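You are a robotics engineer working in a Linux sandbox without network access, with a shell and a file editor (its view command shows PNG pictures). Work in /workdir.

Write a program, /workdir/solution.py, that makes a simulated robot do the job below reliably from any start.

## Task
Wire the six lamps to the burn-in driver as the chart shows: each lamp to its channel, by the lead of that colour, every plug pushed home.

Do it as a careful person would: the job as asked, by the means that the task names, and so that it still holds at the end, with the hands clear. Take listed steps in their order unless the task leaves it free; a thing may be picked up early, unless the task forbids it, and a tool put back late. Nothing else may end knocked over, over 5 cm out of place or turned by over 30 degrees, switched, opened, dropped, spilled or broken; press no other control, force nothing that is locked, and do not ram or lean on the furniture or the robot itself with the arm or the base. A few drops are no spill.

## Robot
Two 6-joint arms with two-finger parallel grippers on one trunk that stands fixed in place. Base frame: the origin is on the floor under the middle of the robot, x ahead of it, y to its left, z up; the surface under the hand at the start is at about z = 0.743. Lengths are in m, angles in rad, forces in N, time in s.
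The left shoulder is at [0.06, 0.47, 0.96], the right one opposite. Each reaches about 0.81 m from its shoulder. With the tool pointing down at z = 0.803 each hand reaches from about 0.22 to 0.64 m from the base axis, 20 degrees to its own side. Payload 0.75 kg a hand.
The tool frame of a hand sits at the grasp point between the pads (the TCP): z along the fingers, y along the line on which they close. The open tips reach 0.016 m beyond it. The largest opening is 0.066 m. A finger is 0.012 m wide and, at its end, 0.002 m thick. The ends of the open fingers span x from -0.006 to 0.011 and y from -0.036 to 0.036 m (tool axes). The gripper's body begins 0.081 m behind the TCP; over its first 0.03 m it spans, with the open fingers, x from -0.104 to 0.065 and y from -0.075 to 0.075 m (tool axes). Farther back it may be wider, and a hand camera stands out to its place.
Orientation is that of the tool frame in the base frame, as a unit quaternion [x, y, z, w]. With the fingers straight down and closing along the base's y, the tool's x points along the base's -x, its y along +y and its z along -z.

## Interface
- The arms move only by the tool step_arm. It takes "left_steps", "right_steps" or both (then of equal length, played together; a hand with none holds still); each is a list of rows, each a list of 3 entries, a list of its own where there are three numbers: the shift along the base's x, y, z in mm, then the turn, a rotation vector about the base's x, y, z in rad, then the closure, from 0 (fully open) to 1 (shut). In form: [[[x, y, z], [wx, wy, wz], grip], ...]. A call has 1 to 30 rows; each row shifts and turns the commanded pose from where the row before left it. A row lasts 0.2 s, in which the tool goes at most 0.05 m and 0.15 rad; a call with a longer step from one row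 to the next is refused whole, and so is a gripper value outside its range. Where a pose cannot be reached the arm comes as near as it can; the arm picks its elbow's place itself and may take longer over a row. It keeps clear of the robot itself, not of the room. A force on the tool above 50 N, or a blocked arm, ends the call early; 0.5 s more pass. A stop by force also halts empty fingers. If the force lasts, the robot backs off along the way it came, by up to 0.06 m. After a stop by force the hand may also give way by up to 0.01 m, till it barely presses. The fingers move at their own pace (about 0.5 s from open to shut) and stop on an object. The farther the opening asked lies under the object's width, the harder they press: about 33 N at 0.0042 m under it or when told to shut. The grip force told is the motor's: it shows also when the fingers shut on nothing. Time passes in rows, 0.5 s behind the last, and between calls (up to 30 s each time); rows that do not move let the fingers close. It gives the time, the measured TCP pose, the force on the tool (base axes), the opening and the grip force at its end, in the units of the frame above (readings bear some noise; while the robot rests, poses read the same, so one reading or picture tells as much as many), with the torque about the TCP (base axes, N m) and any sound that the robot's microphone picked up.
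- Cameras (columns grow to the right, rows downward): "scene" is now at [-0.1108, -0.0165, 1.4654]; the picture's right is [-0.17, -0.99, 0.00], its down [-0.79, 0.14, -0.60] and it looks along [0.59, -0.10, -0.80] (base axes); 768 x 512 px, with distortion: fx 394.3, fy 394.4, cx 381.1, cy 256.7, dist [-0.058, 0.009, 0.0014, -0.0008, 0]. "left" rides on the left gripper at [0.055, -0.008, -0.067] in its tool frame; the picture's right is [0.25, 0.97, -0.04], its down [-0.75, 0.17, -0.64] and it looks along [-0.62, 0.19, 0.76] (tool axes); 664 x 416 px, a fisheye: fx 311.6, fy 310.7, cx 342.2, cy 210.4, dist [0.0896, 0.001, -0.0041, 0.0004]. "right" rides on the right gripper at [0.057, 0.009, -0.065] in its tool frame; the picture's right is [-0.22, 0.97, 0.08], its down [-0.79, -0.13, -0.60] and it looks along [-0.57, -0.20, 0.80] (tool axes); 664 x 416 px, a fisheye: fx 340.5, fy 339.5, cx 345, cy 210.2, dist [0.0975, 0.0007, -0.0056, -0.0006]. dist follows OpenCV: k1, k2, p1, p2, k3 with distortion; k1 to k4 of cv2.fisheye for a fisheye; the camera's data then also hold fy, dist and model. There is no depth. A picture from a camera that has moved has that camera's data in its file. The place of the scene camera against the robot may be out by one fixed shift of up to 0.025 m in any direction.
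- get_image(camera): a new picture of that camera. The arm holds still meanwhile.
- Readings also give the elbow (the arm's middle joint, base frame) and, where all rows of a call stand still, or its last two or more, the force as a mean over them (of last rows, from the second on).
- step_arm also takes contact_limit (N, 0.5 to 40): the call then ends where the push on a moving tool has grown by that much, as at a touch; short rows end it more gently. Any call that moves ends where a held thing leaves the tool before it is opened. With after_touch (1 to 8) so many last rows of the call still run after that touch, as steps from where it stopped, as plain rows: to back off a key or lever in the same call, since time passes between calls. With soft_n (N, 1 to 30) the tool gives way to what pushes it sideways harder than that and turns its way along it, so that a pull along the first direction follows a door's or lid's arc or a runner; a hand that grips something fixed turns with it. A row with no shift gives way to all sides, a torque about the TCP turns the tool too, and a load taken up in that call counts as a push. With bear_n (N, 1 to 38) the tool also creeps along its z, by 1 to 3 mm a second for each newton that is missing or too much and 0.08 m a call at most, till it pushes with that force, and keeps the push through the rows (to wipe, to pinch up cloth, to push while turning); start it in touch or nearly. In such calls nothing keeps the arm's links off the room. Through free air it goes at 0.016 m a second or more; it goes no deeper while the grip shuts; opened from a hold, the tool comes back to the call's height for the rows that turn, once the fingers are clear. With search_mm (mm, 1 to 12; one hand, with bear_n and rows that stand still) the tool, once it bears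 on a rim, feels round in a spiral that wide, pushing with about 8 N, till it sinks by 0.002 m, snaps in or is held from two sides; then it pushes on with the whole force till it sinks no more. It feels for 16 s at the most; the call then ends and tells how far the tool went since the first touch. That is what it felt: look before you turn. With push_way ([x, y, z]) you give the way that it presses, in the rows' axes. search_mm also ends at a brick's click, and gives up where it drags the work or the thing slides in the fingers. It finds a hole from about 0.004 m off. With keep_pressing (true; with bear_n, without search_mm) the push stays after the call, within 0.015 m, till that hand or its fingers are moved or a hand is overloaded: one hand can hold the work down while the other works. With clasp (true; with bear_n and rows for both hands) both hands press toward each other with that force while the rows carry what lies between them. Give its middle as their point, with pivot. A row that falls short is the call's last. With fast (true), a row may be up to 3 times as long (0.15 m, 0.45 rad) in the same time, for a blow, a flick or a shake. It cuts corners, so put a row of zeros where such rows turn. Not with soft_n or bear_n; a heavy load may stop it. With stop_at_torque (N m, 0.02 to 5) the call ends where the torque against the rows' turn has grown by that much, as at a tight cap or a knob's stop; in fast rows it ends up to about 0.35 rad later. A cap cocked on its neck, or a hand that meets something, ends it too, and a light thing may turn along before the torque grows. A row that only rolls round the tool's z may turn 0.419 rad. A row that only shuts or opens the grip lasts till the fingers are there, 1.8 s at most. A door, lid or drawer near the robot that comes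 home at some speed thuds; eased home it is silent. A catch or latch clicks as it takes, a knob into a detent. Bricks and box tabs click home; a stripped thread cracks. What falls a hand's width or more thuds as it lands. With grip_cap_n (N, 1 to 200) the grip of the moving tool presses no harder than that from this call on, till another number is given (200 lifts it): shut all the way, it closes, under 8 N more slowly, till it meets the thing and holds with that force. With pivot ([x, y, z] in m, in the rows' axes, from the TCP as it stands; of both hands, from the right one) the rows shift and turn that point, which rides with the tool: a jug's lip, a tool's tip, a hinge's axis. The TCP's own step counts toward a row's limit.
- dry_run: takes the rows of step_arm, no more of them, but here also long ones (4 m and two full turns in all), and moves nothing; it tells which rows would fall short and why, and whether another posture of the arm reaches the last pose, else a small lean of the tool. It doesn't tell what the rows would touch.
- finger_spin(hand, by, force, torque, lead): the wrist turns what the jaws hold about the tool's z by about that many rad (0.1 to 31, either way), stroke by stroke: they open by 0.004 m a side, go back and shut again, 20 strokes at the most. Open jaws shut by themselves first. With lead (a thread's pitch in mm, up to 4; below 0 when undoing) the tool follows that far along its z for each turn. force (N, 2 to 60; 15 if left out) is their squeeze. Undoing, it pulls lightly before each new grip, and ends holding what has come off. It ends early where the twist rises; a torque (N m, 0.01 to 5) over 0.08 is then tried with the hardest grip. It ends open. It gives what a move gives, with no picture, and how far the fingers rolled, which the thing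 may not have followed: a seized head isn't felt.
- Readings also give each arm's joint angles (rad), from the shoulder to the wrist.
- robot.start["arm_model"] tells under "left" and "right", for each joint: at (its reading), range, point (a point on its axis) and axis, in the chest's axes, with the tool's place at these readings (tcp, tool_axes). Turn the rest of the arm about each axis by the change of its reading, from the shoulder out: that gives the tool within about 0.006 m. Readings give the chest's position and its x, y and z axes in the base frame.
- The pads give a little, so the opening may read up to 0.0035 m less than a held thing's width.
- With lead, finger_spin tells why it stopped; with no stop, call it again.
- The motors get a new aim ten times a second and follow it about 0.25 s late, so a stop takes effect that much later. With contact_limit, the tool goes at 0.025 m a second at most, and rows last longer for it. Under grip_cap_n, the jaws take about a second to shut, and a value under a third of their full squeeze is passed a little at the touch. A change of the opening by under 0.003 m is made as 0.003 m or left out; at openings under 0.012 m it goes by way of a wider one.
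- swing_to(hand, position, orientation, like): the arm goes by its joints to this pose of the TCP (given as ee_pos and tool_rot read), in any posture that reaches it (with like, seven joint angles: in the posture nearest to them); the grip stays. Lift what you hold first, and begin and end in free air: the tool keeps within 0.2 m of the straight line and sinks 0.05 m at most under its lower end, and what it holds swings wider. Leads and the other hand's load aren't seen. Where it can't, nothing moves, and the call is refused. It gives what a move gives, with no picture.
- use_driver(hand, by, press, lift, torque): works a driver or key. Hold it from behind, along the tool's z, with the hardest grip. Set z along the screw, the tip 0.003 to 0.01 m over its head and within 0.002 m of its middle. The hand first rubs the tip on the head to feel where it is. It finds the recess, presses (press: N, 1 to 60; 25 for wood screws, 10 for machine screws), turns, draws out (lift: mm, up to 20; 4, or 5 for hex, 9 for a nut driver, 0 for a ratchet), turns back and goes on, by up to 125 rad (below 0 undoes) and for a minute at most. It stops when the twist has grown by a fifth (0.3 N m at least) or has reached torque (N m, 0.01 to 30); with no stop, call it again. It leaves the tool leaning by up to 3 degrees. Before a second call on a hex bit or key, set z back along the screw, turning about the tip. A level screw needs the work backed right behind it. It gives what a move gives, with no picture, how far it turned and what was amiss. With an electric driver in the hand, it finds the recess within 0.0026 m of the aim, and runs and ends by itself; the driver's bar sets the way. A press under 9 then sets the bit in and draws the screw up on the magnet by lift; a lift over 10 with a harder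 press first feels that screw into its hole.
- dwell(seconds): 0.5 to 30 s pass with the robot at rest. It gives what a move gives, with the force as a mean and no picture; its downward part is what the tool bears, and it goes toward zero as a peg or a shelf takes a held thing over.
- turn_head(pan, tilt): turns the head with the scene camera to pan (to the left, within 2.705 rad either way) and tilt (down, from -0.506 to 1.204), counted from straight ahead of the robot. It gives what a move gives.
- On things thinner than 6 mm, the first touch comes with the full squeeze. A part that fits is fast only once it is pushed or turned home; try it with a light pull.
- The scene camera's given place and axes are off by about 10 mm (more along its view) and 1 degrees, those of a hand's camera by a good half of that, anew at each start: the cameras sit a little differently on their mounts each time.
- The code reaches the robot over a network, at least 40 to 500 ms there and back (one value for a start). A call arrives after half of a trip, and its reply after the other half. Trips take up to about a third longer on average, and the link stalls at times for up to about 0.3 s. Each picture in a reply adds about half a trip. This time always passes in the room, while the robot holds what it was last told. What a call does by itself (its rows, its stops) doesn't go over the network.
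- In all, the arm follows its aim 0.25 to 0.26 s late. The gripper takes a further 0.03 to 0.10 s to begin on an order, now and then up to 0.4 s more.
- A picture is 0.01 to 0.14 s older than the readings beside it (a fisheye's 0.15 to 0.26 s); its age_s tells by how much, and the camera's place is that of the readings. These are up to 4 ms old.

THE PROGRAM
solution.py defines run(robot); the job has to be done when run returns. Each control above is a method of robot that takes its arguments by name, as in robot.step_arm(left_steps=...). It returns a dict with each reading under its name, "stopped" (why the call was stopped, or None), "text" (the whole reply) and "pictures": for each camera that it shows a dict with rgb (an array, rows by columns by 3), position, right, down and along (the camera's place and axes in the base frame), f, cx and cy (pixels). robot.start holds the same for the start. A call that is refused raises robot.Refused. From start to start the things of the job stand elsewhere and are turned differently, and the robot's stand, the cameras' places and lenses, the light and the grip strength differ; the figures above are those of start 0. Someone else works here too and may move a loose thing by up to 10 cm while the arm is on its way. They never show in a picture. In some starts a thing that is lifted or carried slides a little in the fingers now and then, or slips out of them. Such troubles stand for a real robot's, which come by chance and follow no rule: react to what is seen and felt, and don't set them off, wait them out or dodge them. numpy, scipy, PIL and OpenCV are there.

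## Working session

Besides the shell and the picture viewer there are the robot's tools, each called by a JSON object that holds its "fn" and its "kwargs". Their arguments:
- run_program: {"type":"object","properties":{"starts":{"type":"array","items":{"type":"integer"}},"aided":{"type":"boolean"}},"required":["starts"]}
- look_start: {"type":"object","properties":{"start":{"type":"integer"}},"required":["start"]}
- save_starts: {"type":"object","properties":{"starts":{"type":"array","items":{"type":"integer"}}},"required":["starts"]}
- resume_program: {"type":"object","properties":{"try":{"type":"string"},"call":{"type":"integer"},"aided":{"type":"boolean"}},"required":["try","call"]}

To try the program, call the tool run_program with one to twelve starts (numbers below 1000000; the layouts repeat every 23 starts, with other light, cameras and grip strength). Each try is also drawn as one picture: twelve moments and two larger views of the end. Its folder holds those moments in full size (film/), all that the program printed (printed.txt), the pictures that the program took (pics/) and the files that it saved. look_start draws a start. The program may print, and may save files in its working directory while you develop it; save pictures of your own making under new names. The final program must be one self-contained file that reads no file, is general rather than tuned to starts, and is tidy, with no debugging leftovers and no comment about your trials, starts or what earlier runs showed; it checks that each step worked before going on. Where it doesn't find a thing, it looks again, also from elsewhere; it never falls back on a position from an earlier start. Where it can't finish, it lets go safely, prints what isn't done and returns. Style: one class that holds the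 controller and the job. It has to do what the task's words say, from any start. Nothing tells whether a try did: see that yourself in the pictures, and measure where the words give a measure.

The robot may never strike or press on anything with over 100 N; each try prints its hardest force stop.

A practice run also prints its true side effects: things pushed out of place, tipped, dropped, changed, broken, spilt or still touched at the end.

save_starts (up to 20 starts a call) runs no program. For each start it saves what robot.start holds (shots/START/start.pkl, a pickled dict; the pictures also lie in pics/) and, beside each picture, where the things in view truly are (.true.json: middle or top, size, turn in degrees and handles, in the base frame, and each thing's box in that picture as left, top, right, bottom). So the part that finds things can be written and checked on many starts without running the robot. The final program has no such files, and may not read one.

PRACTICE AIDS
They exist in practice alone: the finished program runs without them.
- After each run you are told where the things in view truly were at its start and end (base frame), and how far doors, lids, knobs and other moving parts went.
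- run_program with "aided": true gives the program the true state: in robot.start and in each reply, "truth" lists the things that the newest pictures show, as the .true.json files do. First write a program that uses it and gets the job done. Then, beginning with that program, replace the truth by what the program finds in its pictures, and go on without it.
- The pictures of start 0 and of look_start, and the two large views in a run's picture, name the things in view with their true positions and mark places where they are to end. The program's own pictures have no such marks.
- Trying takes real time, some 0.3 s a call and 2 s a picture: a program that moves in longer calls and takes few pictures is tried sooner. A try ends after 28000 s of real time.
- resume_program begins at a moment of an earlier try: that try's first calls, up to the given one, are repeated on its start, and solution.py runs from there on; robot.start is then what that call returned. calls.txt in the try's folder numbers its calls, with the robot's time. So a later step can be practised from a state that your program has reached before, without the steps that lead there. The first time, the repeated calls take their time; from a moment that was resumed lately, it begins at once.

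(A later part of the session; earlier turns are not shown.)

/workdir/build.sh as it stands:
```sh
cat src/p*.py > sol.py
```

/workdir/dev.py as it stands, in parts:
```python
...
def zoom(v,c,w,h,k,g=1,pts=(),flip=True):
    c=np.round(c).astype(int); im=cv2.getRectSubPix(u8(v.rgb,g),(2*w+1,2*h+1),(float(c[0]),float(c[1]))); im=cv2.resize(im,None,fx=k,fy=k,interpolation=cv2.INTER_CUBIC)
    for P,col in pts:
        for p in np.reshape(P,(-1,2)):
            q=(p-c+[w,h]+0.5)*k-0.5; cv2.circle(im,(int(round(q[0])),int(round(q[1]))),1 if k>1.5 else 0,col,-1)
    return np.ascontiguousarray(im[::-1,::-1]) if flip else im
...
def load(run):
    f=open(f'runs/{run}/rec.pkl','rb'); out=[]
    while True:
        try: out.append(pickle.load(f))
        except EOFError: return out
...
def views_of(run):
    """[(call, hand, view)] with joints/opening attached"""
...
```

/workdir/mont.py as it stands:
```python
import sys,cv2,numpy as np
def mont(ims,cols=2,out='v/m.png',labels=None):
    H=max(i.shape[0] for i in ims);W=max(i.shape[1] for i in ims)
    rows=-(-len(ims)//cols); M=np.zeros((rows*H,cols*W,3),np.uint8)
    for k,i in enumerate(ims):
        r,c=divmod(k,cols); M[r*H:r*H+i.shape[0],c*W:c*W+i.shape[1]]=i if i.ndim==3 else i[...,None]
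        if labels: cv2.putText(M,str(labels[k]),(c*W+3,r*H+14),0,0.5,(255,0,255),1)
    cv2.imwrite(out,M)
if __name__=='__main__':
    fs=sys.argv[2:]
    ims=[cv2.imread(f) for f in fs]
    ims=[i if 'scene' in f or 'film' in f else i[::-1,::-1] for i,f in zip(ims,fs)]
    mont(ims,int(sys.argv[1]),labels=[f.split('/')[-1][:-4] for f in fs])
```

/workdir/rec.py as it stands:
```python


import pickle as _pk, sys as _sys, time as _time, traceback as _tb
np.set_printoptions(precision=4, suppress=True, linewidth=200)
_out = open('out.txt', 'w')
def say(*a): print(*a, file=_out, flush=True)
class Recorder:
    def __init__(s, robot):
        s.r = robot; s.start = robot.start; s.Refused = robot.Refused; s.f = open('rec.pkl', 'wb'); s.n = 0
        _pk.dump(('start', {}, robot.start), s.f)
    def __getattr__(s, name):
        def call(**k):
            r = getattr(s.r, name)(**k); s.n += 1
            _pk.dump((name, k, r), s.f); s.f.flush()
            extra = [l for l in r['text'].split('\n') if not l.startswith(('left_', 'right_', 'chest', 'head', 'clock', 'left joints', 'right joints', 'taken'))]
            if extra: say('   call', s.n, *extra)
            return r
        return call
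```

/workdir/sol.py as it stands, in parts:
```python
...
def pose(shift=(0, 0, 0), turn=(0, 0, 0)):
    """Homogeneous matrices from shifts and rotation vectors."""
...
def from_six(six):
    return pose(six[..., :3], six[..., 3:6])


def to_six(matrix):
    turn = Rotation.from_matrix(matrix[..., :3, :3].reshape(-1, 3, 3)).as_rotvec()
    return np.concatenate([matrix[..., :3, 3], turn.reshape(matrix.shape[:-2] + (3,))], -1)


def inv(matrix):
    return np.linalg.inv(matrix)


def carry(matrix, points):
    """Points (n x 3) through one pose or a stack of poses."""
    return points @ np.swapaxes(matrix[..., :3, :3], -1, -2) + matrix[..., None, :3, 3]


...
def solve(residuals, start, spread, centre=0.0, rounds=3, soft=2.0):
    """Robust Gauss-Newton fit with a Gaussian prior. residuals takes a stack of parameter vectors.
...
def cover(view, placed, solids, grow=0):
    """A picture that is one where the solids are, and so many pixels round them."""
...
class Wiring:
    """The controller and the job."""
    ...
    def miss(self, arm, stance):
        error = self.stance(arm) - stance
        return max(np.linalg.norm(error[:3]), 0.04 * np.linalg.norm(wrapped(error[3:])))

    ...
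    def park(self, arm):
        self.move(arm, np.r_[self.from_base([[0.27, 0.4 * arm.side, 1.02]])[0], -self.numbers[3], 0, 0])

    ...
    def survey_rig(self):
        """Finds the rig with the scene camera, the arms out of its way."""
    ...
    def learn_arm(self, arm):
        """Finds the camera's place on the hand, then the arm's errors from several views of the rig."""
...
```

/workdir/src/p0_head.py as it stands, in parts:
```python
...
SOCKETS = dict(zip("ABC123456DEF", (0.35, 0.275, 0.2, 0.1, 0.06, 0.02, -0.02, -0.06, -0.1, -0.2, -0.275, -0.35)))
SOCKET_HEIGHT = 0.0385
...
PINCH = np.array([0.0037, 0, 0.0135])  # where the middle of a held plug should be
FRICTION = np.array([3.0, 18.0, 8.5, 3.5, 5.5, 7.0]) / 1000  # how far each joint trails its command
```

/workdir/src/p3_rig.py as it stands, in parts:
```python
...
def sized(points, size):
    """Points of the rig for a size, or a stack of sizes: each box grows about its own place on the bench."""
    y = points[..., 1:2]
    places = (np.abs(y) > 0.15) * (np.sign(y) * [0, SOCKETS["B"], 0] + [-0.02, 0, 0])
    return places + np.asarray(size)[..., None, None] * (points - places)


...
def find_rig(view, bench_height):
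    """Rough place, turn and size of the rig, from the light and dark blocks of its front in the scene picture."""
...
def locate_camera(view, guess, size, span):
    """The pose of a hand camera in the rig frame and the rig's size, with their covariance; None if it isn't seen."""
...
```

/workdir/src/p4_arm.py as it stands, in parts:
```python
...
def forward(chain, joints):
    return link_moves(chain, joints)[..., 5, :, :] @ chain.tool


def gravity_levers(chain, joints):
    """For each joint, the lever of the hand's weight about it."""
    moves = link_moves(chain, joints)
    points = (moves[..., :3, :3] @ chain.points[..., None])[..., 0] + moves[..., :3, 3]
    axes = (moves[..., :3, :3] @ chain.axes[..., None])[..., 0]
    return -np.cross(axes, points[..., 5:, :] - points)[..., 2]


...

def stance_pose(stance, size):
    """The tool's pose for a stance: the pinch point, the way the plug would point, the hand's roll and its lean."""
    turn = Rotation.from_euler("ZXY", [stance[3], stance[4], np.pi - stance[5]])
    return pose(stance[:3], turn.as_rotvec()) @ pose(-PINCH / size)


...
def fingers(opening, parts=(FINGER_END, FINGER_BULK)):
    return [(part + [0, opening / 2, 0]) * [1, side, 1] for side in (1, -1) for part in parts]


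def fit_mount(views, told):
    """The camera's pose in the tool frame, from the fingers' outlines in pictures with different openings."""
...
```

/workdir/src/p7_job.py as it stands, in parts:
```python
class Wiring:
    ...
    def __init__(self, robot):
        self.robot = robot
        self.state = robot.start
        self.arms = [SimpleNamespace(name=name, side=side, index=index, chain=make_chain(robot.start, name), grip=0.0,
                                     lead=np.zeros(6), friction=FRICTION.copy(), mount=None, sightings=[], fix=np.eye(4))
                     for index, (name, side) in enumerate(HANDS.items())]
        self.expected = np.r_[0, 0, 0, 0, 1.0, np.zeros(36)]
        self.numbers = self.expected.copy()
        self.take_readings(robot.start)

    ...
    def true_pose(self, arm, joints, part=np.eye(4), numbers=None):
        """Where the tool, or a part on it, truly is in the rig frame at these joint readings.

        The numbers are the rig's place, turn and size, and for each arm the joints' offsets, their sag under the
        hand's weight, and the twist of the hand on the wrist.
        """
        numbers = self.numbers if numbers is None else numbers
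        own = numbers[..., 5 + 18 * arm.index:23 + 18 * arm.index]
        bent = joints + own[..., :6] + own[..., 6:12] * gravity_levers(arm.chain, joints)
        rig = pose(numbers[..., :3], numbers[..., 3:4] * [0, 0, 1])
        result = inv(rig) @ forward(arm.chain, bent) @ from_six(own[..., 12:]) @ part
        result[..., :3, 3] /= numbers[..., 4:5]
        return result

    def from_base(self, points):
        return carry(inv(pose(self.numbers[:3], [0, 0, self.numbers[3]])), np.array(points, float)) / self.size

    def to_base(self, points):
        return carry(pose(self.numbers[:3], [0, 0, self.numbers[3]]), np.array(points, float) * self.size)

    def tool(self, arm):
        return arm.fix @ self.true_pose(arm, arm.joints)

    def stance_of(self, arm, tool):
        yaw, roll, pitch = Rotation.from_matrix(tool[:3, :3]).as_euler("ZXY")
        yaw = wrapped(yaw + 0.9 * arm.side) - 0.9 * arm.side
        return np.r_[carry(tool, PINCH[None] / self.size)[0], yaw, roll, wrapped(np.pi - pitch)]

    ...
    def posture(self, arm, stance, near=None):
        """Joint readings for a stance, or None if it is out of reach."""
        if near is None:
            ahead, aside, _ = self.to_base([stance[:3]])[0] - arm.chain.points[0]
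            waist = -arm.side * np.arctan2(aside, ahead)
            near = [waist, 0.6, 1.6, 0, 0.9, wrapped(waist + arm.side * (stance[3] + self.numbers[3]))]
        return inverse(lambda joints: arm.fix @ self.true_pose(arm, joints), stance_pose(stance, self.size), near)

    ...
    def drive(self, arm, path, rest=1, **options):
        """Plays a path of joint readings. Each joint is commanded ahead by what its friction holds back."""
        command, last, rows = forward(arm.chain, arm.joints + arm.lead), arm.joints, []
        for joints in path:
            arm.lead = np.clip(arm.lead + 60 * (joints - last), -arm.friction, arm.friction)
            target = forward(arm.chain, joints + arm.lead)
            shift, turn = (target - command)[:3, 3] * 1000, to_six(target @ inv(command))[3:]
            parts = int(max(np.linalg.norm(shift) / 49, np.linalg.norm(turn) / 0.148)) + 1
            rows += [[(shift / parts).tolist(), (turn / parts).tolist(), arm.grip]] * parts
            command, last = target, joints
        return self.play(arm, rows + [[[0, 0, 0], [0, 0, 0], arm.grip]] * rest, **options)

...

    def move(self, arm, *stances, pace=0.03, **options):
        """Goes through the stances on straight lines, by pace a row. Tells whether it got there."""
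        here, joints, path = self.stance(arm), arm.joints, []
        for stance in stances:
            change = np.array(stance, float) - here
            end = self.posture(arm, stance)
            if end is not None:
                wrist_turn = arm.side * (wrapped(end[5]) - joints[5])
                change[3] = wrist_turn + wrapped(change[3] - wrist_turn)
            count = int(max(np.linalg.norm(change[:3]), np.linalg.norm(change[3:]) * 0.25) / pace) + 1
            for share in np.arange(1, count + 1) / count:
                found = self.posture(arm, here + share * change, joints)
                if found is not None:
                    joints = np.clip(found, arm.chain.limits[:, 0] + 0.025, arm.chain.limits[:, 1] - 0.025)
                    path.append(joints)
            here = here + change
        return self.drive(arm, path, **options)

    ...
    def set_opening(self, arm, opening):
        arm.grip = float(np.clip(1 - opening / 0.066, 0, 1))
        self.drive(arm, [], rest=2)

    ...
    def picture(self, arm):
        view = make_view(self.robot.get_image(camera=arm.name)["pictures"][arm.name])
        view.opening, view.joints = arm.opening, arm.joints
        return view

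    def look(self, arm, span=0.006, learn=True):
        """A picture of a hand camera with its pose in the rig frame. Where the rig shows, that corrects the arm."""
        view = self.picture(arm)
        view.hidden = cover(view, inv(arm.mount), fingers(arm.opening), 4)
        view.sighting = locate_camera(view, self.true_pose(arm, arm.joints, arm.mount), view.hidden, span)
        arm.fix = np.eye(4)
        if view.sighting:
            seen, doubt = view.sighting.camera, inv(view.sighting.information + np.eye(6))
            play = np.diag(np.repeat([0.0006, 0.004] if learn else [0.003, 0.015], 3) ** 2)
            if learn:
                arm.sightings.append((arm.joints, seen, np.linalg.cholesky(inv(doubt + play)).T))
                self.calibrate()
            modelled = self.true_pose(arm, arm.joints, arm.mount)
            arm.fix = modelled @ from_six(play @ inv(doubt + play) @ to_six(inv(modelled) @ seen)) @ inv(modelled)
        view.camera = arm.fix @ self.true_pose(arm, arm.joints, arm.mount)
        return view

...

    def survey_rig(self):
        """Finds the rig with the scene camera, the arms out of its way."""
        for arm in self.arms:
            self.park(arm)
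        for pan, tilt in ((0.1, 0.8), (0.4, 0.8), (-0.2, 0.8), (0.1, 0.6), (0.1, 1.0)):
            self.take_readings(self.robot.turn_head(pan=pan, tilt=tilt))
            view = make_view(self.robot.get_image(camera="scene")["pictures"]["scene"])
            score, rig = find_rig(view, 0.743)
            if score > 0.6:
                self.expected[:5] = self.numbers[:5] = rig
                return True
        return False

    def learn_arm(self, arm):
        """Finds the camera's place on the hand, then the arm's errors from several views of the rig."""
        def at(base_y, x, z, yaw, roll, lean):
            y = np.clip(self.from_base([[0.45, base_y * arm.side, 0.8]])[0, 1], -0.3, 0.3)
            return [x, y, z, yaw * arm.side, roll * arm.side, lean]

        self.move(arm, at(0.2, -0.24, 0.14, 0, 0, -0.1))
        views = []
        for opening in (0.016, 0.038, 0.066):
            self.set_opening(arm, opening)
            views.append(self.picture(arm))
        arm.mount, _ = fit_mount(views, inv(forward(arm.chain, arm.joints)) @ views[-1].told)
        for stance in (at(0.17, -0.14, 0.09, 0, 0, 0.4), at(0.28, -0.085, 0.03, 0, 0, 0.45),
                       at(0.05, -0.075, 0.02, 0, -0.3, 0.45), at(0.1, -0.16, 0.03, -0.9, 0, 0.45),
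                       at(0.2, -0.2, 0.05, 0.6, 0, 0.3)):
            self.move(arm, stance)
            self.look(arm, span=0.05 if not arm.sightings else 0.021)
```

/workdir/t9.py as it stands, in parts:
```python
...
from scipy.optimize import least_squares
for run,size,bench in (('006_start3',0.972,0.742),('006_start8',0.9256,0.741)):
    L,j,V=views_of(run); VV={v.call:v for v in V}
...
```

```bash
cd /workdir && python3 - <<'EOF'
p='src/p4_arm.py'; s=open(p).read()
s=s.replace('def stance_pose(stance, size):','def stance_pose(stance):').replace('pose(-PINCH / size)','pose(-PINCH)')
open(p,'w').write(s)
p='src/p7_job.py'; s=open(p).read()
s=s.replace("np.zeros(36)]","np.zeros(48)]")
a=s.index('        The numbers are the rig'); b=s.index('    def tool(self')
s=s[:a]+'''        The numbers are the rig's place, turn and size, and for each arm the joints' offsets, their sag under the
        hand's weight, their errors of scale, and the twist of the hand on the wrist.
        """
        numbers = self.numbers if numbers is None else numbers
        offset, sag, gain, twist = np.split(numbers[..., 5 + 24 * arm.index:29 + 24 * arm.index], 4, -1)
        bent = joints + offset + sag * gravity_levers(arm.chain, joints) + gain * np.sin(joints - USUAL_POSTURE)
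        return inv(pose(numbers[..., :3], numbers[..., 3:4] * [0, 0, 1])) @ forward(arm.chain, bent) @ from_six(twist) @ part

    def from_base(self, points):
        return carry(inv(pose(self.numbers[:3], [0, 0, self.numbers[3]])), np.array(points, float))

    def to_base(self, points):
        return carry(pose(self.numbers[:3], [0, 0, self.numbers[3]]), np.array(points, float))

    def socket(self, name):
        return sized(np.array([[0, SOCKETS[name], SOCKET_HEIGHT]]), self.size)[0]

'''+s[b:]
s=s.replace("PINCH[None] / self.size","PINCH[None]").replace("stance_pose(stance, self.size)","stance_pose(stance)")
s=s.replace("arm.lead + 60 * (joints - last), -arm.friction, arm.friction","arm.lead + FRICTION * (joints - last) / 0.0006, -FRICTION, FRICTION").replace(" friction=FRICTION.copy(),","")
s=s.replace('''            count = int(max(np.linalg.norm(change[:3]), np.linalg.norm(change[3:]) * 0.25) / pace) + 1
            for share in np.arange(1, count + 1) / count:''','''            length = max(np.linalg.norm(change[:3]), 0.28 * np.linalg.norm(change[3:]))
            count = int(max(1.57 * length / pace, np.sqrt(length / 0.002))) + 1
            for share in np.sin(np.arange(1, count + 1) / count * np.pi / 2) ** 2:''').replace("pace=0.03,","pace=0.04,")
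a=s.index('    def look(self'); b=s.index('    def survey_rig')
s=s[:a]+'''    def look(self, arm, spans=(0.008, 0.02), learn=True):
        """A picture of a hand camera with its pose in the rig frame. Where the rig shows, that corrects the arm."""
        view = self.picture(arm)
        view.hidden = cover(view, inv(arm.mount), fingers(arm.opening), 4)
        modelled = self.true_pose(arm, arm.joints, arm.mount)
        view.sighting = next(filter(None, (locate_camera(view, modelled, self.size, span) for span in spans)), None)
        arm.fix = np.eye(4)
        if view.sighting:
            weight = inv(view.sighting.doubt + ARM_PLAY)
            if learn:
                arm.sightings.append((arm.joints, view.sighting.camera, view.sighting.size, np.linalg.cholesky(weight).T))
                self.calibrate()
                modelled = self.true_pose(arm, arm.joints, arm.mount)
            error = np.r_[to_six(inv(modelled) @ view.sighting.camera), view.sighting.size - self.size]
            arm.fix = modelled @ from_six(ARM_PLAY @ weight @ error) @ inv(modelled)
        view.camera = arm.fix @ modelled
        return view

    def calibrate(self):
        """Fits the rig's place and the arms' errors to all sightings of the rig."""
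        records = [(arm, *map(np.array, zip(*arm.sightings))) for arm in self.arms if arm.sightings]

        def residuals(stack):
            errors = [weights @ np.dstack([to_six(inv(seen) @ self.true_pose(arm, joints, arm.mount, stack[:, None])),
                                           stack[:, 4:5] - sizes])[..., None] for arm, joints, seen, sizes, weights in records]
            return np.hstack([error.reshape(len(stack), -1) for error in errors])

        arm_spread = np.r_[0.02, 0.02, 0.02, 0.05, 0.04, 0.05, [0.04] * 6, [0.012] * 6, [0.003] * 3, [0.015] * 3]
        spread = np.r_[0.03, 0.03, 0.015, 0.02, 0.02, arm_spread, arm_spread]
        self.numbers = solve(residuals, self.numbers, spread, self.expected, soft=3.0)[0]

'''+s[b:]
a=s.index('        self.move(arm, at(0.2, -0.24')
s=s[:a]+'''        self.move(arm, at(0.2, -0.24, 0.18, 0, 0, -0.1))
        views = []
        for opening in (0.016, 0.038, 0.066):
            self.set_opening(arm, opening)
            views.append(self.picture(arm))
        arm.mount, _ = fit_mount(views, inv(forward(arm.chain, arm.joints)) @ views[-1].told)
        for stance in (at(0.17, -0.14, 0.13, 0, 0, 0.35), at(0.28, -0.1, 0.08, 0, 0, 0.3),
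                       at(0.05, -0.085, 0.07, 0, -0.3, 0.45), at(0.1, -0.16, 0.07, -0.9, 0, 0.45),
                       at(0.2, -0.2, 0.09, 0.6, 0, 0.3)):
            self.move(arm, stance)
            self.look(arm, spans=(0.021, 0.05) if arm.sightings else (0.05,))
'''
open(p,'w').write(s)
p='src/p0_head.py'; s=open(p).read()
s=s.replace("[3.0, 18.0, 8.5, 3.5, 5.5, 7.0]","[2.7, 17.0, 6.5, 3.0, 4.0, 5.0]")
s+='''USUAL_POSTURE = np.array([0.6, 0.5, 1.6, 0, 0.8, 0.4])
ARM_PLAY = np.diag([0.0012] * 3 + [0.005] * 3 + [0]) ** 2  # what the calibration leaves of a hand camera's error
'''
open(p,'w').write(s)
EOF
sh build.sh; cat >> dev.py <<'EOF'
def replay(run,verbose=False):
    """calibrated job + views with camera poses"""
    L,j,V=views_of(run); s,rig=find_rig(V[0],0.743); j.expected[:5]=j.numbers[:5]=rig; out=[]
    for a in j.arms:
        W=[v for v in V if v.hand==a.name]
        if not W: continue
        a.mount,n=fit_mount(W[:3],inv(forward(a.chain,W[2].joints))@W[2].told)
        for k,v in enumerate(W[3:]):
            a.joints,a.opening=v.joints,v.opening; j.picture=lambda arm: v
            pre=j.true_pose(a,a.joints,a.mount)
            j.look(a,**({} if k>4 else dict(spans=(0.021,0.05) if k else (0.05,)))); s=v.sighting; out.append(v)
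            if verbose: print(v.call,s and (s.marks,round(s.share,2),(to_six(inv(pre)@v.camera)*1000).round(1),round(s.size,4)),round(j.size,4))
    for v in out:
        a=j.arms[v.hand=='right']; a.joints,a.opening=v.joints,v.opening; j.picture=lambda arm: v; j.look(a,learn=False)
    del j.picture
    return L,j,out,[v for v in V if v.hand=='scene']
EOF
cat > t12.py <<'EOF'
from dev import *
np.set_printoptions(legacy='1.25')
for run in ('006_start3','006_start8'):
    t=time.time(); L,j,V,S=replay(run,run[-1]=='8'); print(time.time()-t,j.numbers[:5])
    pickle.dump((j.numbers,V),open(f'v_{run}.pkl','wb'))
EOF
python3 t12.py; rm -f reg_*.pkl reg2_*.pkl
```

```text
19.2514169216156 [ 0.561 -0.001  0.754 -0.059  0.972]
13 (274, 0.99, array([  8.5,  13.1,  23.3,  18.5,  46. , -82. ]), 0.9308) 0.9309
15 (82, 1.0, array([-0.8,  0.9,  1. , -4.5, -0.8, -5.7]), 0.927) 0.9309
17 (114, 0.99, array([-0.1, -0.9,  0.9, -5.1, -4.3,  1.6]), 0.9301) 0.9308
19 (135, 1.0, array([ 1.4, -2.1, -0.2,  5.8,  4.8,  4.3]), 0.9299) 0.9309
21 (157, 1.0, array([ 0.6,  0.1,  2.3, -1.9,  3.3, -3.2]), 0.9274) 0.9304
23 (290, 0.99, array([-0.4,  0.2,  0.1,  6. , -7.2, -3.1]), 0.9283) 0.9295
25 (164, 0.95, array([ -1.3,   2.6,  -2.4,   8.5, -13. ,  -0.9]), 0.9278) 0.9294
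27 (294, 0.98, array([-0.3, -1.2,  0.2, -1.7,  7.3,  1.4]), 0.9296) 0.9293
29 (182, 0.97, array([-0.5,  1.4, -2.3,  3.8, -7.3,  3.5]), 0.9286) 0.9293
34 (78, 0.95, array([ -4.2,   0.7,   0.5,  -4.6,  -2.2, -13.4]), 0.9296) 0.9291
39 (103, 0.99, array([-0.5, -0.3, -0.5, -8.6, -1.6, -6.1]), 0.9296) 0.9291
44 (57, 1.0, array([ 0. ,  0.4, -0.3, -1.8,  3.5, -1.3]), 0.9293) 0.9291
55 (106, 1.0, array([ -0.8,  -1.7,  -8. , -33.2,   4. ,  -0.7]), 0.9324) 0.9291
57 (105, 0.99, array([-0.8,  0.7,  0. , -4.6,  0.9,  4.1]), 0.9327) 0.9291
59 (229, 0.97, array([ 0.2,  0.5,  0.4, -3. ,  0.1, -0.3]), 0.9271) 0.9287
61 (202, 1.0, array([  1.9,  -0.4,   1.5,  -2.8,  -6.5, -10. ]), 0.9252) 0.9284
63 (46, 1.0, array([ 0.3,  0.3,  0.3, -2.5, -0.4,  0.9]), 0.9287) 0.9284
65 None 0.9284
67 None 0.9284
69 (169, 1.0, array([ 0.5, -1.2, -1.2,  1.8,  7. ,  1.1]), 0.928) 0.9284
71 (106, 1.0, array([ 1.5,  0.9, -1.6, 10.4,  3.8, -4.6]), 0.928) 0.9284
76 (41, 0.89, array([ 0.1,  1.1,  0.3, -1.2, -1.1,  3.6]), 0.9284) 0.9284
81 (102, 0.96, array([-0.3, -0.6,  0.1, -1.6, -2.9, -0.2]), 0.9281) 0.9284
86 (108, 0.97, array([-0.4, -2.4,  0.3, -2.2, -0.7, -3. ]), 0.9282) 0.9284
18.63729453086853 [0.548 0.194 0.753 0.085 0.928]
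```

```bash
cd /workdir && cat > t13.py <<'EOF'
from dev import *
ims=[]
for run,items in (('006_start3',[(17,870-664,312),(29,450,1322-832-0)]),('006_start8',[(19,745-664,736-416),(19,920-664,765-416),(21,410,1205-832),(21,525,1220-832),(15,1000-664,258)])):
    n,V=pickle.load(open(f'v_{run}.pkl','rb')); V={v.call:v for v in V}
    for c,x,y in items:
        if y>415: continue
        ims.append(zoom(V[c],np.array([663-x,415-y]),70,45,3))
mont(ims,3)
EOF
python3 t13.py
```

```text
(no output)
```

View /workdir/v/m.png

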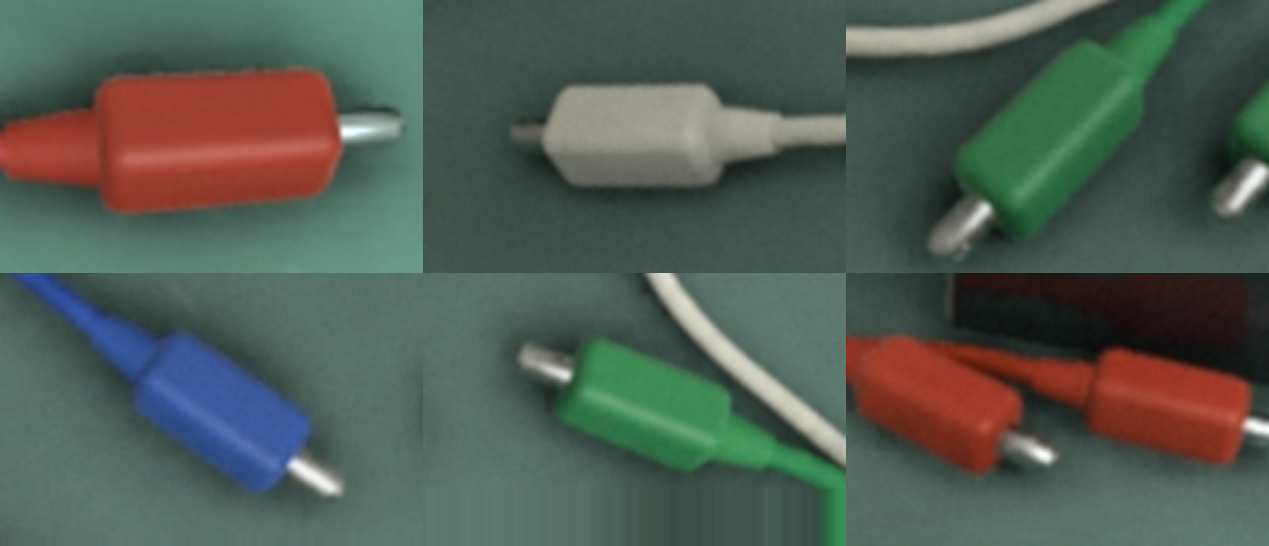

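```bash
cd /workdir && cat > e.py <<'EOF'
def run(robot):
    R=Recorder(robot); j=Wiring(R)
    look=j.look
    def lk(arm,**k):
        pre=j.true_pose(arm,arm.joints,arm.mount); v=look(arm,**k); s=v.sighting
        say(R.n,'look',arm.name,j.stance(arm),s and (int(s.marks),float(round(s.share,2)),(to_six(inv(pre)@v.camera)*1000).round(1)),round(j.size,4)); return v
    j.look=lk
    j.survey_rig()
    for a in j.arms:
        j.learn_arm(a)
        for by,bx,z,yaw,lean in ((0.26,0.3,0.2,0,-0.2),(0.08,0.3,0.2,0,-0.2),(0.12,0.33,0.1,-1.5,0.1),(0.12,0.41,0.1,-1.5,0.1)):
            p=j.from_base([[bx,by*a.side+(j.numbers[1] if yaw and a.side>0 else 0),0.8]])[0]
            st=np.array([p[0],p[1],z,yaw*a.side,0,lean]); j.move(a,st); m=[j.miss(a,st)]
            for k in range(2): j.move(a,st); m.append(j.miss(a,st))
            say('miss',np.array(m)*1000); j.look(a)
        j.park(a)
    R.turn_head(pan=float(np.arctan2(j.numbers[1],0.55)),tilt=0.9)
    R.get_image(camera='scene')
    say(j.numbers[:5])
EOF
cat sol.py rec.py e.py > solution.py
```

```text
(no output)
```

{"fn": "run_program", "kwargs": {"starts": [12,13,14,15,16,17,18,19,20,21,22,1]}}

```text
start 12: the program ran to its end; ended at 127 s after 74 calls; force stops 0; side effects: none; picture: runs/007_start12/film.png
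truly, at the start (base frame, m): red lead middle [0.385, 0.306, 0.748]; red plug middle [0.368, 0.155, 0.748], turned 111.0 degrees; red plug middle [0.472, 0.21, 0.748], turned 133.0 degrees; blue lead middle [0.287, 0.175, 0.746]; blue plug middle [0.303, 0.044, 0.748], turned -97.0 degrees; blue plug middle [0.358, 0.056, 0.748], turned 25.0 degrees; yellow lead middle [0.297, 0.338, 0.744]; yellow plug middle [0.246, 0.163, 0.748], turned 80.0 degrees; yellow plug middle [0.346, 0.24, 0.748], turned -94.0 degrees; green lead middle [0.396, -0.056, 0.744]; green plug middle [0.436, 0.084, 0.748], turned 63.0 degrees; green plug middle [0.479, 0.063, 0.748], turned 72.0 degrees; white lead middle [0.451, -0.157, 0.744]; white plug middle [0.437, 0.004, 0.748], turned 106.0 degrees; white plug middle [0.466, -0.04, 0.748], turned -154.0 degrees; orange lead middle [0.324, -0.225, 0.745]
truly, at the end (base frame, m): red lead middle [0.385, 0.306, 0.748]; red plug middle [0.368, 0.155, 0.748], turned 111.0 degrees; red plug middle [0.472, 0.21, 0.748], turned 133.0 degrees; blue lead middle [0.287, 0.175, 0.746]; blue plug middle [0.303, 0.044, 0.748], turned -97.0 degrees; blue plug middle [0.358, 0.056, 0.748], turned 25.0 degrees; yellow lead middle [0.297, 0.338, 0.744]; yellow plug middle [0.246, 0.163, 0.748], turned 80.0 degrees; yellow plug middle [0.346, 0.24, 0.748], turned -94.0 degrees; green lead middle [0.396, -0.056, 0.744]; green plug middle [0.436, 0.084, 0.748], turned 63.0 degrees; green plug middle [0.479, 0.063, 0.748], turned 72.0 degrees; white lead middle [0.451, -0.157, 0.744]; white plug middle [0.437, 0.004, 0.748], turned 106.0 degrees; white plug middle [0.466, -0.04, 0.748], turned -154.0 degrees; orange lead middle [0.324, -0.225,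 0.745]

start 13: the program ran to its end; ended at 143 s after 74 calls; force stops 0; side effects: none; picture: runs/007_start13/film.png
truly, at the start (base frame, m): red lead middle [0.505, 0.391, 0.8]; red plug middle [0.436, 0.333, 0.755], turned -32.0 degrees; red plug middle [0.498, 0.244, 0.755], turned 159.0 degrees; blue lead middle [0.323, 0.468, 0.751]; blue plug middle [0.252, 0.343, 0.755], turned -144.0 degrees; blue plug middle [0.305, 0.326, 0.755], turned -85.0 degrees; yellow lead middle [0.379, 0.348, 0.751]; yellow plug middle [0.354, 0.206, 0.755], turned 113.0 degrees; yellow plug middle [0.402, 0.206, 0.755], turned 106.0 degrees; green lead middle [0.463, -0.163, 0.752]; green plug middle [0.442, -0.027, 0.755], turned -85.0 degrees; green plug middle [0.464, -0.017, 0.755], turned -156.0 degrees; white lead middle [0.43, -0.088, 0.757]; white plug middle [0.418, 0.054, 0.755], turned 112.0 degrees; white plug middle [0.465, 0.047, 0.755], turned -97.0 degrees; orange lead middle [0.386, -0.068, 0.752]
truly, at the end (base frame, m): red lead middle [0.505, 0.391, 0.8]; red plug middle [0.436, 0.333, 0.755], turned -32.0 degrees; red plug middle [0.498, 0.244, 0.755], turned 159.0 degrees; blue lead middle [0.323, 0.468, 0.751]; blue plug middle [0.252, 0.343, 0.755], turned -144.0 degrees; blue plug middle [0.305, 0.326, 0.755], turned -85.0 degrees; yellow lead middle [0.379, 0.348, 0.751]; yellow plug middle [0.354, 0.206, 0.755], turned 113.0 degrees; yellow plug middle [0.402, 0.206, 0.755], turned 106.0 degrees; green lead middle [0.463, -0.163, 0.752]; green plug middle [0.442, -0.027, 0.755], turned -85.0 degrees; green plug middle [0.464, -0.017, 0.755], turned -156.0 degrees; white lead middle [0.43, -0.088, 0.757]; white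 plug middle [0.418, 0.054, 0.755], turned 112.0 degrees; white plug middle [0.465, 0.047, 0.755], turned -97.0 degrees; orange lead middle [0.386, -0.068, 0.752]

start 14: the program ran to its end; ended at 140 s after 74 calls; force stops 0; side effects: none; picture: runs/007_start14/film.png
truly, at the start (base frame, m): red lead middle [0.492, 0.4, 0.739]; red plug middle [0.422, 0.25, 0.742], turned 41.0 degrees; red plug middle [0.519, 0.291, 0.742], turned -76.0 degrees; blue lead middle [0.326, 0.22, 0.741]; blue plug middle [0.308, 0.115, 0.742], turned -56.0 degrees; blue plug middle [0.325, 0.056, 0.742], turned 85.0 degrees; yellow lead middle [0.38, 0.293, 0.739]; yellow plug middle [0.235, 0.219, 0.743], turned -139.0 degrees; yellow plug middle [0.4, 0.136, 0.742], turned 118.0 degrees; green lead middle [0.383, -0.027, 0.739]; green plug middle [0.437, 0.106, 0.742], turned 58.0 degrees; green plug middle [0.478, 0.081, 0.742], turned 51.0 degrees; white lead middle [0.411, -0.145, 0.739]; white plug middle [0.447, -0.015, 0.742], turned -132.0 degrees; white plug middle [0.504, -0.025, 0.742], turned 102.0 degrees; orange lead middle [0.281, -0.155, 0.74]
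truly, at the end (base frame, m): red lead middle [0.492, 0.4, 0.739]; red plug middle [0.422, 0.25, 0.742], turned 41.0 degrees; red plug middle [0.519, 0.291, 0.742], turned -76.0 degrees; blue lead middle [0.326, 0.22, 0.741]; blue plug middle [0.308, 0.115, 0.742], turned -56.0 degrees; blue plug middle [0.325, 0.056, 0.742], turned 85.0 degrees; yellow lead middle [0.38, 0.293, 0.739]; yellow plug middle [0.235, 0.219, 0.743], turned -139.0 degrees; yellow plug middle [0.4, 0.136, 0.742], turned 118.0 degrees; green lead middle [0.383, -0.027, 0.739]; green plug middle [0.437, 0.106, 0.742], turned 58.0 degrees; green plug middle [0.478, 0.081, 0.742], turned 51.0 degrees; white lead middle [0.411, -0.145, 0.739]; white plug middle [0.447, -0.015, 0.742], turned -132.0 degrees; white plug middle [0.504, -0.025, 0.742], turned 102.0 degrees; orange lead middle [0.281, -0.155, 0.74]

start 15: the program ran to its end; ended at 144 s after 74 calls; force stops 0; side effects: none; picture: runs/007_start15/film.png
truly, at the start (base frame, m): red lead middle [0.517, 0.228, 0.737]; red plug middle [0.455, 0.142, 0.74], turned -160.0 degrees; red plug middle [0.463, 0.065, 0.74], turned 79.0 degrees; blue lead middle [0.291, 0.144, 0.736]; blue plug middle [0.226, -0.013, 0.74], turned 63.0 degrees; blue plug middle [0.33, 0.024, 0.74], turned -59.0 degrees; yellow lead middle [0.457, 0.18, 0.736]; yellow plug middle [0.364, 0.108, 0.74], turned -144.0 degrees; yellow plug middle [0.417, 0.02, 0.74], turned -29.0 degrees; green lead middle [0.469, -0.152, 0.738]; green plug middle [0.404, -0.028, 0.74], turned 76.0 degrees; green plug middle [0.449, -0.01, 0.74], turned 110.0 degrees; white lead middle [0.381, -0.264, 0.736]; white plug middle [0.374, -0.119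, 0.74], turned -56.0 degrees; white plug middle [0.453, -0.132, 0.74], turned 63.0 degrees; orange lead middle [0.271, -0.261, 0.736]
truly, at the end (base frame, m): red lead middle [0.517, 0.228, 0.737]; red plug middle [0.455, 0.142, 0.74], turned -160.0 degrees; red plug middle [0.463, 0.065, 0.74], turned 79.0 degrees; blue lead middle [0.291, 0.144, 0.736]; blue plug middle [0.226, -0.013, 0.74], turned 63.0 degrees; blue plug middle [0.33, 0.024, 0.74], turned -59.0 degrees; yellow lead middle [0.457, 0.18, 0.736]; yellow plug middle [0.364, 0.108, 0.74], turned -144.0 degrees; yellow plug middle [0.417, 0.02, 0.74], turned -29.0 degrees; green lead middle [0.469, -0.152, 0.738]; green plug middle [0.404, -0.028, 0.74], turned 76.0 degrees; green plug middle [0.449, -0.01, 0.74], turned 110.0 degrees; white lead middle [0.381, -0.264, 0.736]; white plug middle [0.374, -0.119, 0.74], turned -56.0 degrees; white plug middle [0.453, -0.132, 0.74], turned 63.0 degrees; orange lead middle [0.271, -0.261, 0.736]

start 16: the program ran to its end; ended at 133 s after 74 calls; force stops 0; side effects: none; picture: runs/007_start16/film.png
truly, at the start (base frame, m): red lead middle [0.508, 0.282, 0.752]; red plug middle [0.508, 0.161, 0.756], turned -65.0 degrees; red plug middle [0.529, 0.141, 0.756], turned 19.0 degrees; blue lead middle [0.259, 0.233, 0.752]; blue plug middle [0.239, 0.077, 0.756], turned 77.0 degrees; blue plug middle [0.274, 0.109, 0.756], turned -12.0 degrees; yellow lead middle [0.351, 0.124, 0.754]; yellow plug middle [0.428, -0.003, 0.756], turned -54.0 degrees; yellow plug middle [0.4, 0.083, 0.756], turned 147.0 degrees; green lead middle [0.374, -0.176, 0.754]; green plug middle [0.346, -0.015, 0.756], turned -4.0 degrees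; green plug middle [0.402, -0.067, 0.756], turned -106.0 degrees; white lead middle [0.407, -0.18, 0.752]; white plug middle [0.472, -0.023, 0.756], turned 53.0 degrees; white plug middle [0.485, -0.102, 0.756], turned -165.0 degrees; orange lead middle [0.245, -0.31, 0.752]
truly, at the end (base frame, m): red lead middle [0.508, 0.282, 0.752]; red plug middle [0.508, 0.161, 0.756], turned -65.0 degrees; red plug middle [0.529, 0.141, 0.756], turned 19.0 degrees; blue lead middle [0.259, 0.233, 0.752]; blue plug middle [0.239, 0.077, 0.756], turned 77.0 degrees; blue plug middle [0.274, 0.109, 0.756], turned -12.0 degrees; yellow lead middle [0.351, 0.124, 0.754]; yellow plug middle [0.428, -0.003, 0.756], turned -54.0 degrees; yellow plug middle [0.4, 0.083, 0.756], turned 147.0 degrees; green lead middle [0.374, -0.176, 0.754]; green plug middle [0.346, -0.015, 0.756], turned -4.0 degrees; green plug middle [0.402, -0.067, 0.756], turned -106.0 degrees; white lead middle [0.407, -0.18, 0.752]; white plug middle [0.472, -0.023, 0.756], turned 53.0 degrees; white plug middle [0.485, -0.102, 0.756], turned -165.0 degrees; orange lead middle [0.245, -0.31, 0.752]

start 17: the program ran to its end; ended at 130 s after 74 calls; force stops 0; side effects: none; picture: runs/007_start17/film.png
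truly, at the start (base frame, m): red lead middle [0.462, 0.311, 0.752]; red plug middle [0.435, 0.153, 0.755], turned 75.0 degrees; red plug middle [0.478, 0.188, 0.755], turned -96.0 degrees; blue lead middle [0.285, 0.322, 0.753]; blue plug middle [0.245, 0.192, 0.755], turned 179.0 degrees; blue plug middle [0.288, 0.169, 0.755], turned 137.0 degrees; yellow lead middle [0.282, 0.353, 0.754]; yellow plug middle [0.353, 0.227, 0.756], turned -51.0 degrees; yellow plug middle [0.393, 0.255, 0.755], turned -138.0 degrees; green lead middle [0.31, -0.081, 0.754]; green plug middle [0.359, 0.025, 0.755], turned 173.0 degrees; green plug middle [0.385, 0.055, 0.755], turned 174.0 degrees; white lead middle [0.474, -0.033, 0.752]; white plug middle [0.481, 0.125, 0.755], turned 94.0 degrees; white plug middle [0.446, 0.063, 0.756], turned -45.0 degrees; orange lead middle [0.402, -0.185, 0.752]
truly, at the end (base frame, m): red lead middle [0.462, 0.311, 0.752]; red plug middle [0.435, 0.153, 0.755], turned 75.0 degrees; red plug middle [0.478, 0.188, 0.755], turned -96.0 degrees; blue lead middle [0.285, 0.322, 0.753]; blue plug middle [0.245, 0.192, 0.755], turned 179.0 degrees; blue plug middle [0.288, 0.169, 0.755], turned 137.0 degrees; yellow lead middle [0.282, 0.353, 0.754]; yellow plug middle [0.353, 0.227, 0.756], turned -51.0 degrees; yellow plug middle [0.393, 0.255, 0.755], turned -138.0 degrees; green lead middle [0.31, -0.081, 0.754]; green plug middle [0.359, 0.025, 0.755], turned 173.0 degrees; green plug middle [0.385, 0.055, 0.755], turned 174.0 degrees; white lead middle [0.474, -0.033, 0.752]; white plug middle [0.481, 0.125, 0.755], turned 94.0 degrees; white plug middle [0.446, 0.063, 0.756], turned -45.0 degrees; orange lead middle [0.402, -0.185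, 0.752]

start 18: the program ran to its end; ended at 133 s after 74 calls; force stops 0; side effects: none; picture: runs/007_start18/film.png
truly, at the start (base frame, m): red lead middle [0.49, 0.186, 0.739]; red plug middle [0.473, 0.034, 0.742], turned 97.0 degrees; red plug middle [0.499, 0.057, 0.742], turned -74.0 degrees; blue lead middle [0.232, 0.243, 0.739]; blue plug middle [0.244, 0.101, 0.742], turned -66.0 degrees; blue plug middle [0.29, 0.11, 0.742], turned -52.0 degrees; yellow lead middle [0.306, 0.116, 0.739]; yellow plug middle [0.326, -0.027, 0.742], turned 114.0 degrees; yellow plug middle [0.372, -0.012, 0.742], turned 121.0 degrees; green lead middle [0.458, -0.32, 0.74]; green plug middle [0.404, -0.199, 0.742], turned -72.0 degrees; green plug middle [0.452, -0.175, 0.743], turned -76.0 degrees; white lead middle [0.5, -0.173, 0.766]; white plug middle [0.449, -0.051, 0.742], turned 18.0 degrees; white plug middle [0.494, -0.035, 0.742], turned 21.0 degrees; orange lead middle [0.288, -0.373, 0.739]
truly, at the end (base frame, m): red lead middle [0.49, 0.186, 0.739]; red plug middle [0.473, 0.034, 0.742], turned 97.0 degrees; red plug middle [0.499, 0.057, 0.742], turned -74.0 degrees; blue lead middle [0.232, 0.243, 0.739]; blue plug middle [0.244, 0.101, 0.742], turned -66.0 degrees; blue plug middle [0.29, 0.11, 0.742], turned -52.0 degrees; yellow lead middle [0.306, 0.116, 0.739]; yellow plug middle [0.326, -0.027, 0.742], turned 114.0 degrees; yellow plug middle [0.372, -0.012, 0.742], turned 121.0 degrees; green lead middle [0.458, -0.32, 0.74]; green plug middle [0.404, -0.199, 0.742], turned -72.0 degrees; green plug middle [0.452, -0.175, 0.743], turned -76.0 degrees; white lead middle [0.5, -0.173, 0.766]; white plug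 middle [0.449, -0.051, 0.742], turned 18.0 degrees; white plug middle [0.494, -0.035, 0.742], turned 21.0 degrees; orange lead middle [0.288, -0.373, 0.739]

start 19: the program ran to its end; ended at 131 s after 74 calls; force stops 0; side effects: none; picture: runs/007_start19/film.png
truly, at the start (base frame, m): red lead middle [0.448, 0.307, 0.738]; red plug middle [0.432, 0.173, 0.742], turned -93.0 degrees; red plug middle [0.479, 0.158, 0.742], turned 108.0 degrees; blue lead middle [0.296, 0.107, 0.738]; blue plug middle [0.343, 0.027, 0.742], turned -35.0 degrees; blue plug middle [0.46, 0.044, 0.742], turned 29.0 degrees; yellow lead middle [0.356, 0.263, 0.738]; yellow plug middle [0.308, 0.131, 0.742], turned 69.0 degrees; yellow plug middle [0.352, 0.115, 0.742], turned 109.0 degrees; green lead middle [0.308, -0.309, 0.738]; green plug middle [0.245, -0.165, 0.742], turned -63.0 degrees; green plug middle [0.387, -0.174, 0.742], turned -87.0 degrees; white lead middle [0.459, -0.224, 0.738]; white plug middle [0.429, -0.082, 0.742], turned 81.0 degrees; white plug middle [0.477, -0.08, 0.742], turned 103.0 degrees; orange lead middle [0.325, -0.227, 0.738]
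truly, at the end (base frame, m): red lead middle [0.448, 0.307, 0.738]; red plug middle [0.432, 0.173, 0.742], turned -93.0 degrees; red plug middle [0.479, 0.158, 0.742], turned 108.0 degrees; blue lead middle [0.296, 0.107, 0.738]; blue plug middle [0.343, 0.027, 0.742], turned -35.0 degrees; blue plug middle [0.46, 0.044, 0.742], turned 29.0 degrees; yellow lead middle [0.356, 0.263, 0.738]; yellow plug middle [0.308, 0.131, 0.742], turned 69.0 degrees; yellow plug middle [0.352, 0.115, 0.742], turned 109.0 degrees; green lead middle [0.308, -0.309, 0.738]; green plug middle [0.245, -0.165, 0.742], turned -63.0 degrees; green plug middle [0.387, -0.174, 0.742], turned -87.0 degrees; white lead middle [0.459, -0.224, 0.738]; white plug middle [0.429, -0.082, 0.742], turned 81.0 degrees; white plug middle [0.477, -0.08, 0.742], turned 103.0 degrees; orange lead middle [0.325, -0.227, 0.738]

start 20: the program ran to its end; ended at 124 s after 74 calls; force stops 0; side effects: none; picture: runs/007_start20/film.png
truly, at the start (base frame, m): red lead middle [0.48, 0.341, 0.735]; red plug middle [0.461, 0.257, 0.738], turned -104.0 degrees; red plug middle [0.464, 0.173, 0.738], turned 90.0 degrees; blue lead middle [0.376, 0.247, 0.735]; blue plug middle [0.336, 0.092, 0.738], turned 177.0 degrees; blue plug middle [0.398, 0.13, 0.738], turned -143.0 degrees; yellow lead middle [0.226, 0.31, 0.733]; yellow plug middle [0.251, 0.182, 0.738], turned -69.0 degrees; yellow plug middle [0.294, 0.181, 0.738], turned -140.0 degrees; green lead middle [0.419, -0.134, 0.735]; green plug middle [0.376, -0.016, 0.738], turned -124.0 degrees; green plug middle [0.412, 0.022, 0.738], turned 91.0 degrees; white lead middle [0.503, -0.177, 0.735]; white plug middle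 [0.49, -0.024, 0.738], turned 103.0 degrees; white plug middle [0.539, -0.053, 0.738], turned -14.0 degrees; orange lead middle [0.251, -0.134, 0.731]
truly, at the end (base frame, m): red lead middle [0.48, 0.341, 0.735]; red plug middle [0.461, 0.257, 0.738], turned -104.0 degrees; red plug middle [0.464, 0.173, 0.738], turned 90.0 degrees; blue lead middle [0.376, 0.247, 0.735]; blue plug middle [0.336, 0.092, 0.738], turned 177.0 degrees; blue plug middle [0.398, 0.13, 0.738], turned -143.0 degrees; yellow lead middle [0.226, 0.31, 0.733]; yellow plug middle [0.251, 0.182, 0.738], turned -69.0 degrees; yellow plug middle [0.294, 0.181, 0.738], turned -140.0 degrees; green lead middle [0.419, -0.134, 0.735]; green plug middle [0.376, -0.016, 0.738], turned -124.0 degrees; green plug middle [0.412, 0.022, 0.738], turned 91.0 degrees; white lead middle [0.503, -0.177, 0.735]; white plug middle [0.49, -0.024, 0.738], turned 103.0 degrees; white plug middle [0.539, -0.053, 0.738], turned -14.0 degrees; orange lead middle [0.251, -0.134, 0.731]

start 21: the program ran to its end; ended at 129 s after 74 calls; force stops 0; side effects: none; picture: runs/007_start21/film.png
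truly, at the start (base frame, m): red lead middle [0.434, 0.266, 0.736]; red plug middle [0.382, 0.121, 0.739], turned 101.0 degrees; red plug middle [0.431, 0.139, 0.739], turned -71.0 degrees; blue lead middle [0.359, 0.265, 0.737]; blue plug middle [0.317, 0.188, 0.739], turned -23.0 degrees; blue plug middle [0.36, 0.108, 0.739], turned -91.0 degrees; yellow lead middle [0.408, 0.427, 0.735]; yellow plug middle [0.41, 0.28, 0.739], turned 86.0 degrees; yellow plug middle [0.455, 0.296, 0.739], turned -152.0 degrees; green lead middle [0.474, 0.056, 0.738]; green plug middle [0.502, 0.19, 0.74], turned -64.0 degrees; green plug middle [0.512, 0.113, 0.739], turned -83.0 degrees; white lead middle [0.532, -0.166, 0.736]; white plug middle [0.52, -0.055, 0.739], turned -56.0 degrees; white plug middle [0.522, -0.016, 0.739], turned 150.0 degrees; orange lead middle [0.275, -0.113, 0.734]
truly, at the end (base frame, m): red lead middle [0.434, 0.266, 0.736]; red plug middle [0.382, 0.121, 0.739], turned 101.0 degrees; red plug middle [0.431, 0.139, 0.739], turned -71.0 degrees; blue lead middle [0.359, 0.265, 0.737]; blue plug middle [0.317, 0.188, 0.739], turned -23.0 degrees; blue plug middle [0.36, 0.108, 0.739], turned -91.0 degrees; yellow lead middle [0.408, 0.427, 0.735]; yellow plug middle [0.41, 0.28, 0.739], turned 86.0 degrees; yellow plug middle [0.455, 0.296, 0.739], turned -152.0 degrees; green lead middle [0.474, 0.056, 0.738]; green plug middle [0.502, 0.19, 0.74], turned -64.0 degrees; green plug middle [0.512, 0.113, 0.739], turned -83.0 degrees; white lead middle [0.532, -0.166, 0.736]; white plug middle [0.52, -0.055, 0.739], turned -56.0 degrees; white plug middle [0.522, -0.016, 0.739], turned 150.0 degrees; orange lead middle [0.275, -0.113,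 0.734]

start 22: the program ran to its end; ended at 161 s after 74 calls; force stops 0; side effects: none; picture: runs/007_start22/film.png
truly, at the start (base frame, m): red lead middle [0.478, 0.395, 0.739]; red plug middle [0.437, 0.284, 0.742], turned -108.0 degrees; red plug middle [0.437, 0.244, 0.742], turned -136.0 degrees; blue lead middle [0.254, 0.305, 0.739]; blue plug middle [0.314, 0.162, 0.742], turned 112.0 degrees; blue plug middle [0.314, 0.194, 0.742], turned -60.0 degrees; yellow lead middle [0.321, 0.473, 0.739]; yellow plug middle [0.334, 0.316, 0.742], turned 58.0 degrees; yellow plug middle [0.392, 0.365, 0.742], turned -55.0 degrees; green lead middle [0.325, -0.114, 0.74]; green plug middle [0.351, -0.006, 0.742], turned -30.0 degrees; green plug middle [0.355, 0.04, 0.742], turned 121.0 degrees; white lead middle [0.493, 0.009, 0.739]; white plug middle [0.42, 0.131, 0.742], turned 105.0 degrees; white plug middle [0.442, 0.137, 0.742], turned -101.0 degrees; orange lead middle [0.296, -0.114, 0.74]
truly, at the end (base frame, m): red lead middle [0.478, 0.395, 0.739]; red plug middle [0.437, 0.284, 0.742], turned -108.0 degrees; red plug middle [0.437, 0.244, 0.742], turned -136.0 degrees; blue lead middle [0.254, 0.305, 0.739]; blue plug middle [0.314, 0.162, 0.742], turned 112.0 degrees; blue plug middle [0.314, 0.194, 0.742], turned -60.0 degrees; yellow lead middle [0.321, 0.473, 0.739]; yellow plug middle [0.334, 0.316, 0.742], turned 58.0 degrees; yellow plug middle [0.392, 0.365, 0.742], turned -55.0 degrees; green lead middle [0.325, -0.114, 0.74]; green plug middle [0.351, -0.006, 0.742], turned -30.0 degrees; green plug middle [0.355, 0.04, 0.742], turned 121.0 degrees; white lead middle [0.493, 0.009, 0.739]; white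 plug middle [0.42, 0.131, 0.742], turned 105.0 degrees; white plug middle [0.442, 0.137, 0.742], turned -101.0 degrees; orange lead middle [0.296, -0.114, 0.74]

start 1: the program ran to its end; ended at 133 s after 74 calls; force stops 0; side effects: none; picture: runs/007_start1/film.png
truly, at the start (base frame, m): red lead middle [0.483, 0.202, 0.748]; red plug middle [0.408, 0.058, 0.752], turned 56.0 degrees; red plug middle [0.543, 0.063, 0.752], turned -4.0 degrees; blue lead middle [0.289, 0.383, 0.749]; blue plug middle [0.281, 0.239, 0.752], turned 88.0 degrees; blue plug middle [0.312, 0.242, 0.752], turned -63.0 degrees; yellow lead middle [0.356, 0.347, 0.748]; yellow plug middle [0.359, 0.198, 0.752], turned 80.0 degrees; yellow plug middle [0.376, 0.209, 0.752], turned 93.0 degrees; green lead middle [0.271, 0.026, 0.748]; green plug middle [0.29, 0.163, 0.752], turned -15.0 degrees; green plug middle [0.346, 0.153, 0.752], turned -106.0 degrees; white lead middle [0.51, -0.148, 0.749]; white plug middle [0.435, -0.037, 0.752], turned -122.0 degrees; white plug middle [0.496, 0.009, 0.752], turned 63.0 degrees; orange lead middle [0.362, -0.285, 0.748]
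truly, at the end (base frame, m): red lead middle [0.483, 0.202, 0.748]; red plug middle [0.408, 0.058, 0.752], turned 56.0 degrees; red plug middle [0.543, 0.063, 0.752], turned -4.0 degrees; blue lead middle [0.289, 0.383, 0.749]; blue plug middle [0.281, 0.239, 0.752], turned 88.0 degrees; blue plug middle [0.312, 0.242, 0.752], turned -63.0 degrees; yellow lead middle [0.356, 0.347, 0.748]; yellow plug middle [0.359, 0.198, 0.752], turned 80.0 degrees; yellow plug middle [0.376, 0.209, 0.752], turned 93.0 degrees; green lead middle [0.271, 0.026, 0.748]; green plug middle [0.29, 0.163, 0.752], turned -15.0 degrees; green plug middle [0.346, 0.153, 0.752], turned -106.0 degrees; white lead middle [0.51, -0.148, 0.749]; white plug middle [0.435, -0.037, 0.752], turned -122.0 degrees; white plug middle [0.496, 0.009, 0.752], turned 63.0 degrees; orange lead middle [0.362, -0.285, 0.748]
```

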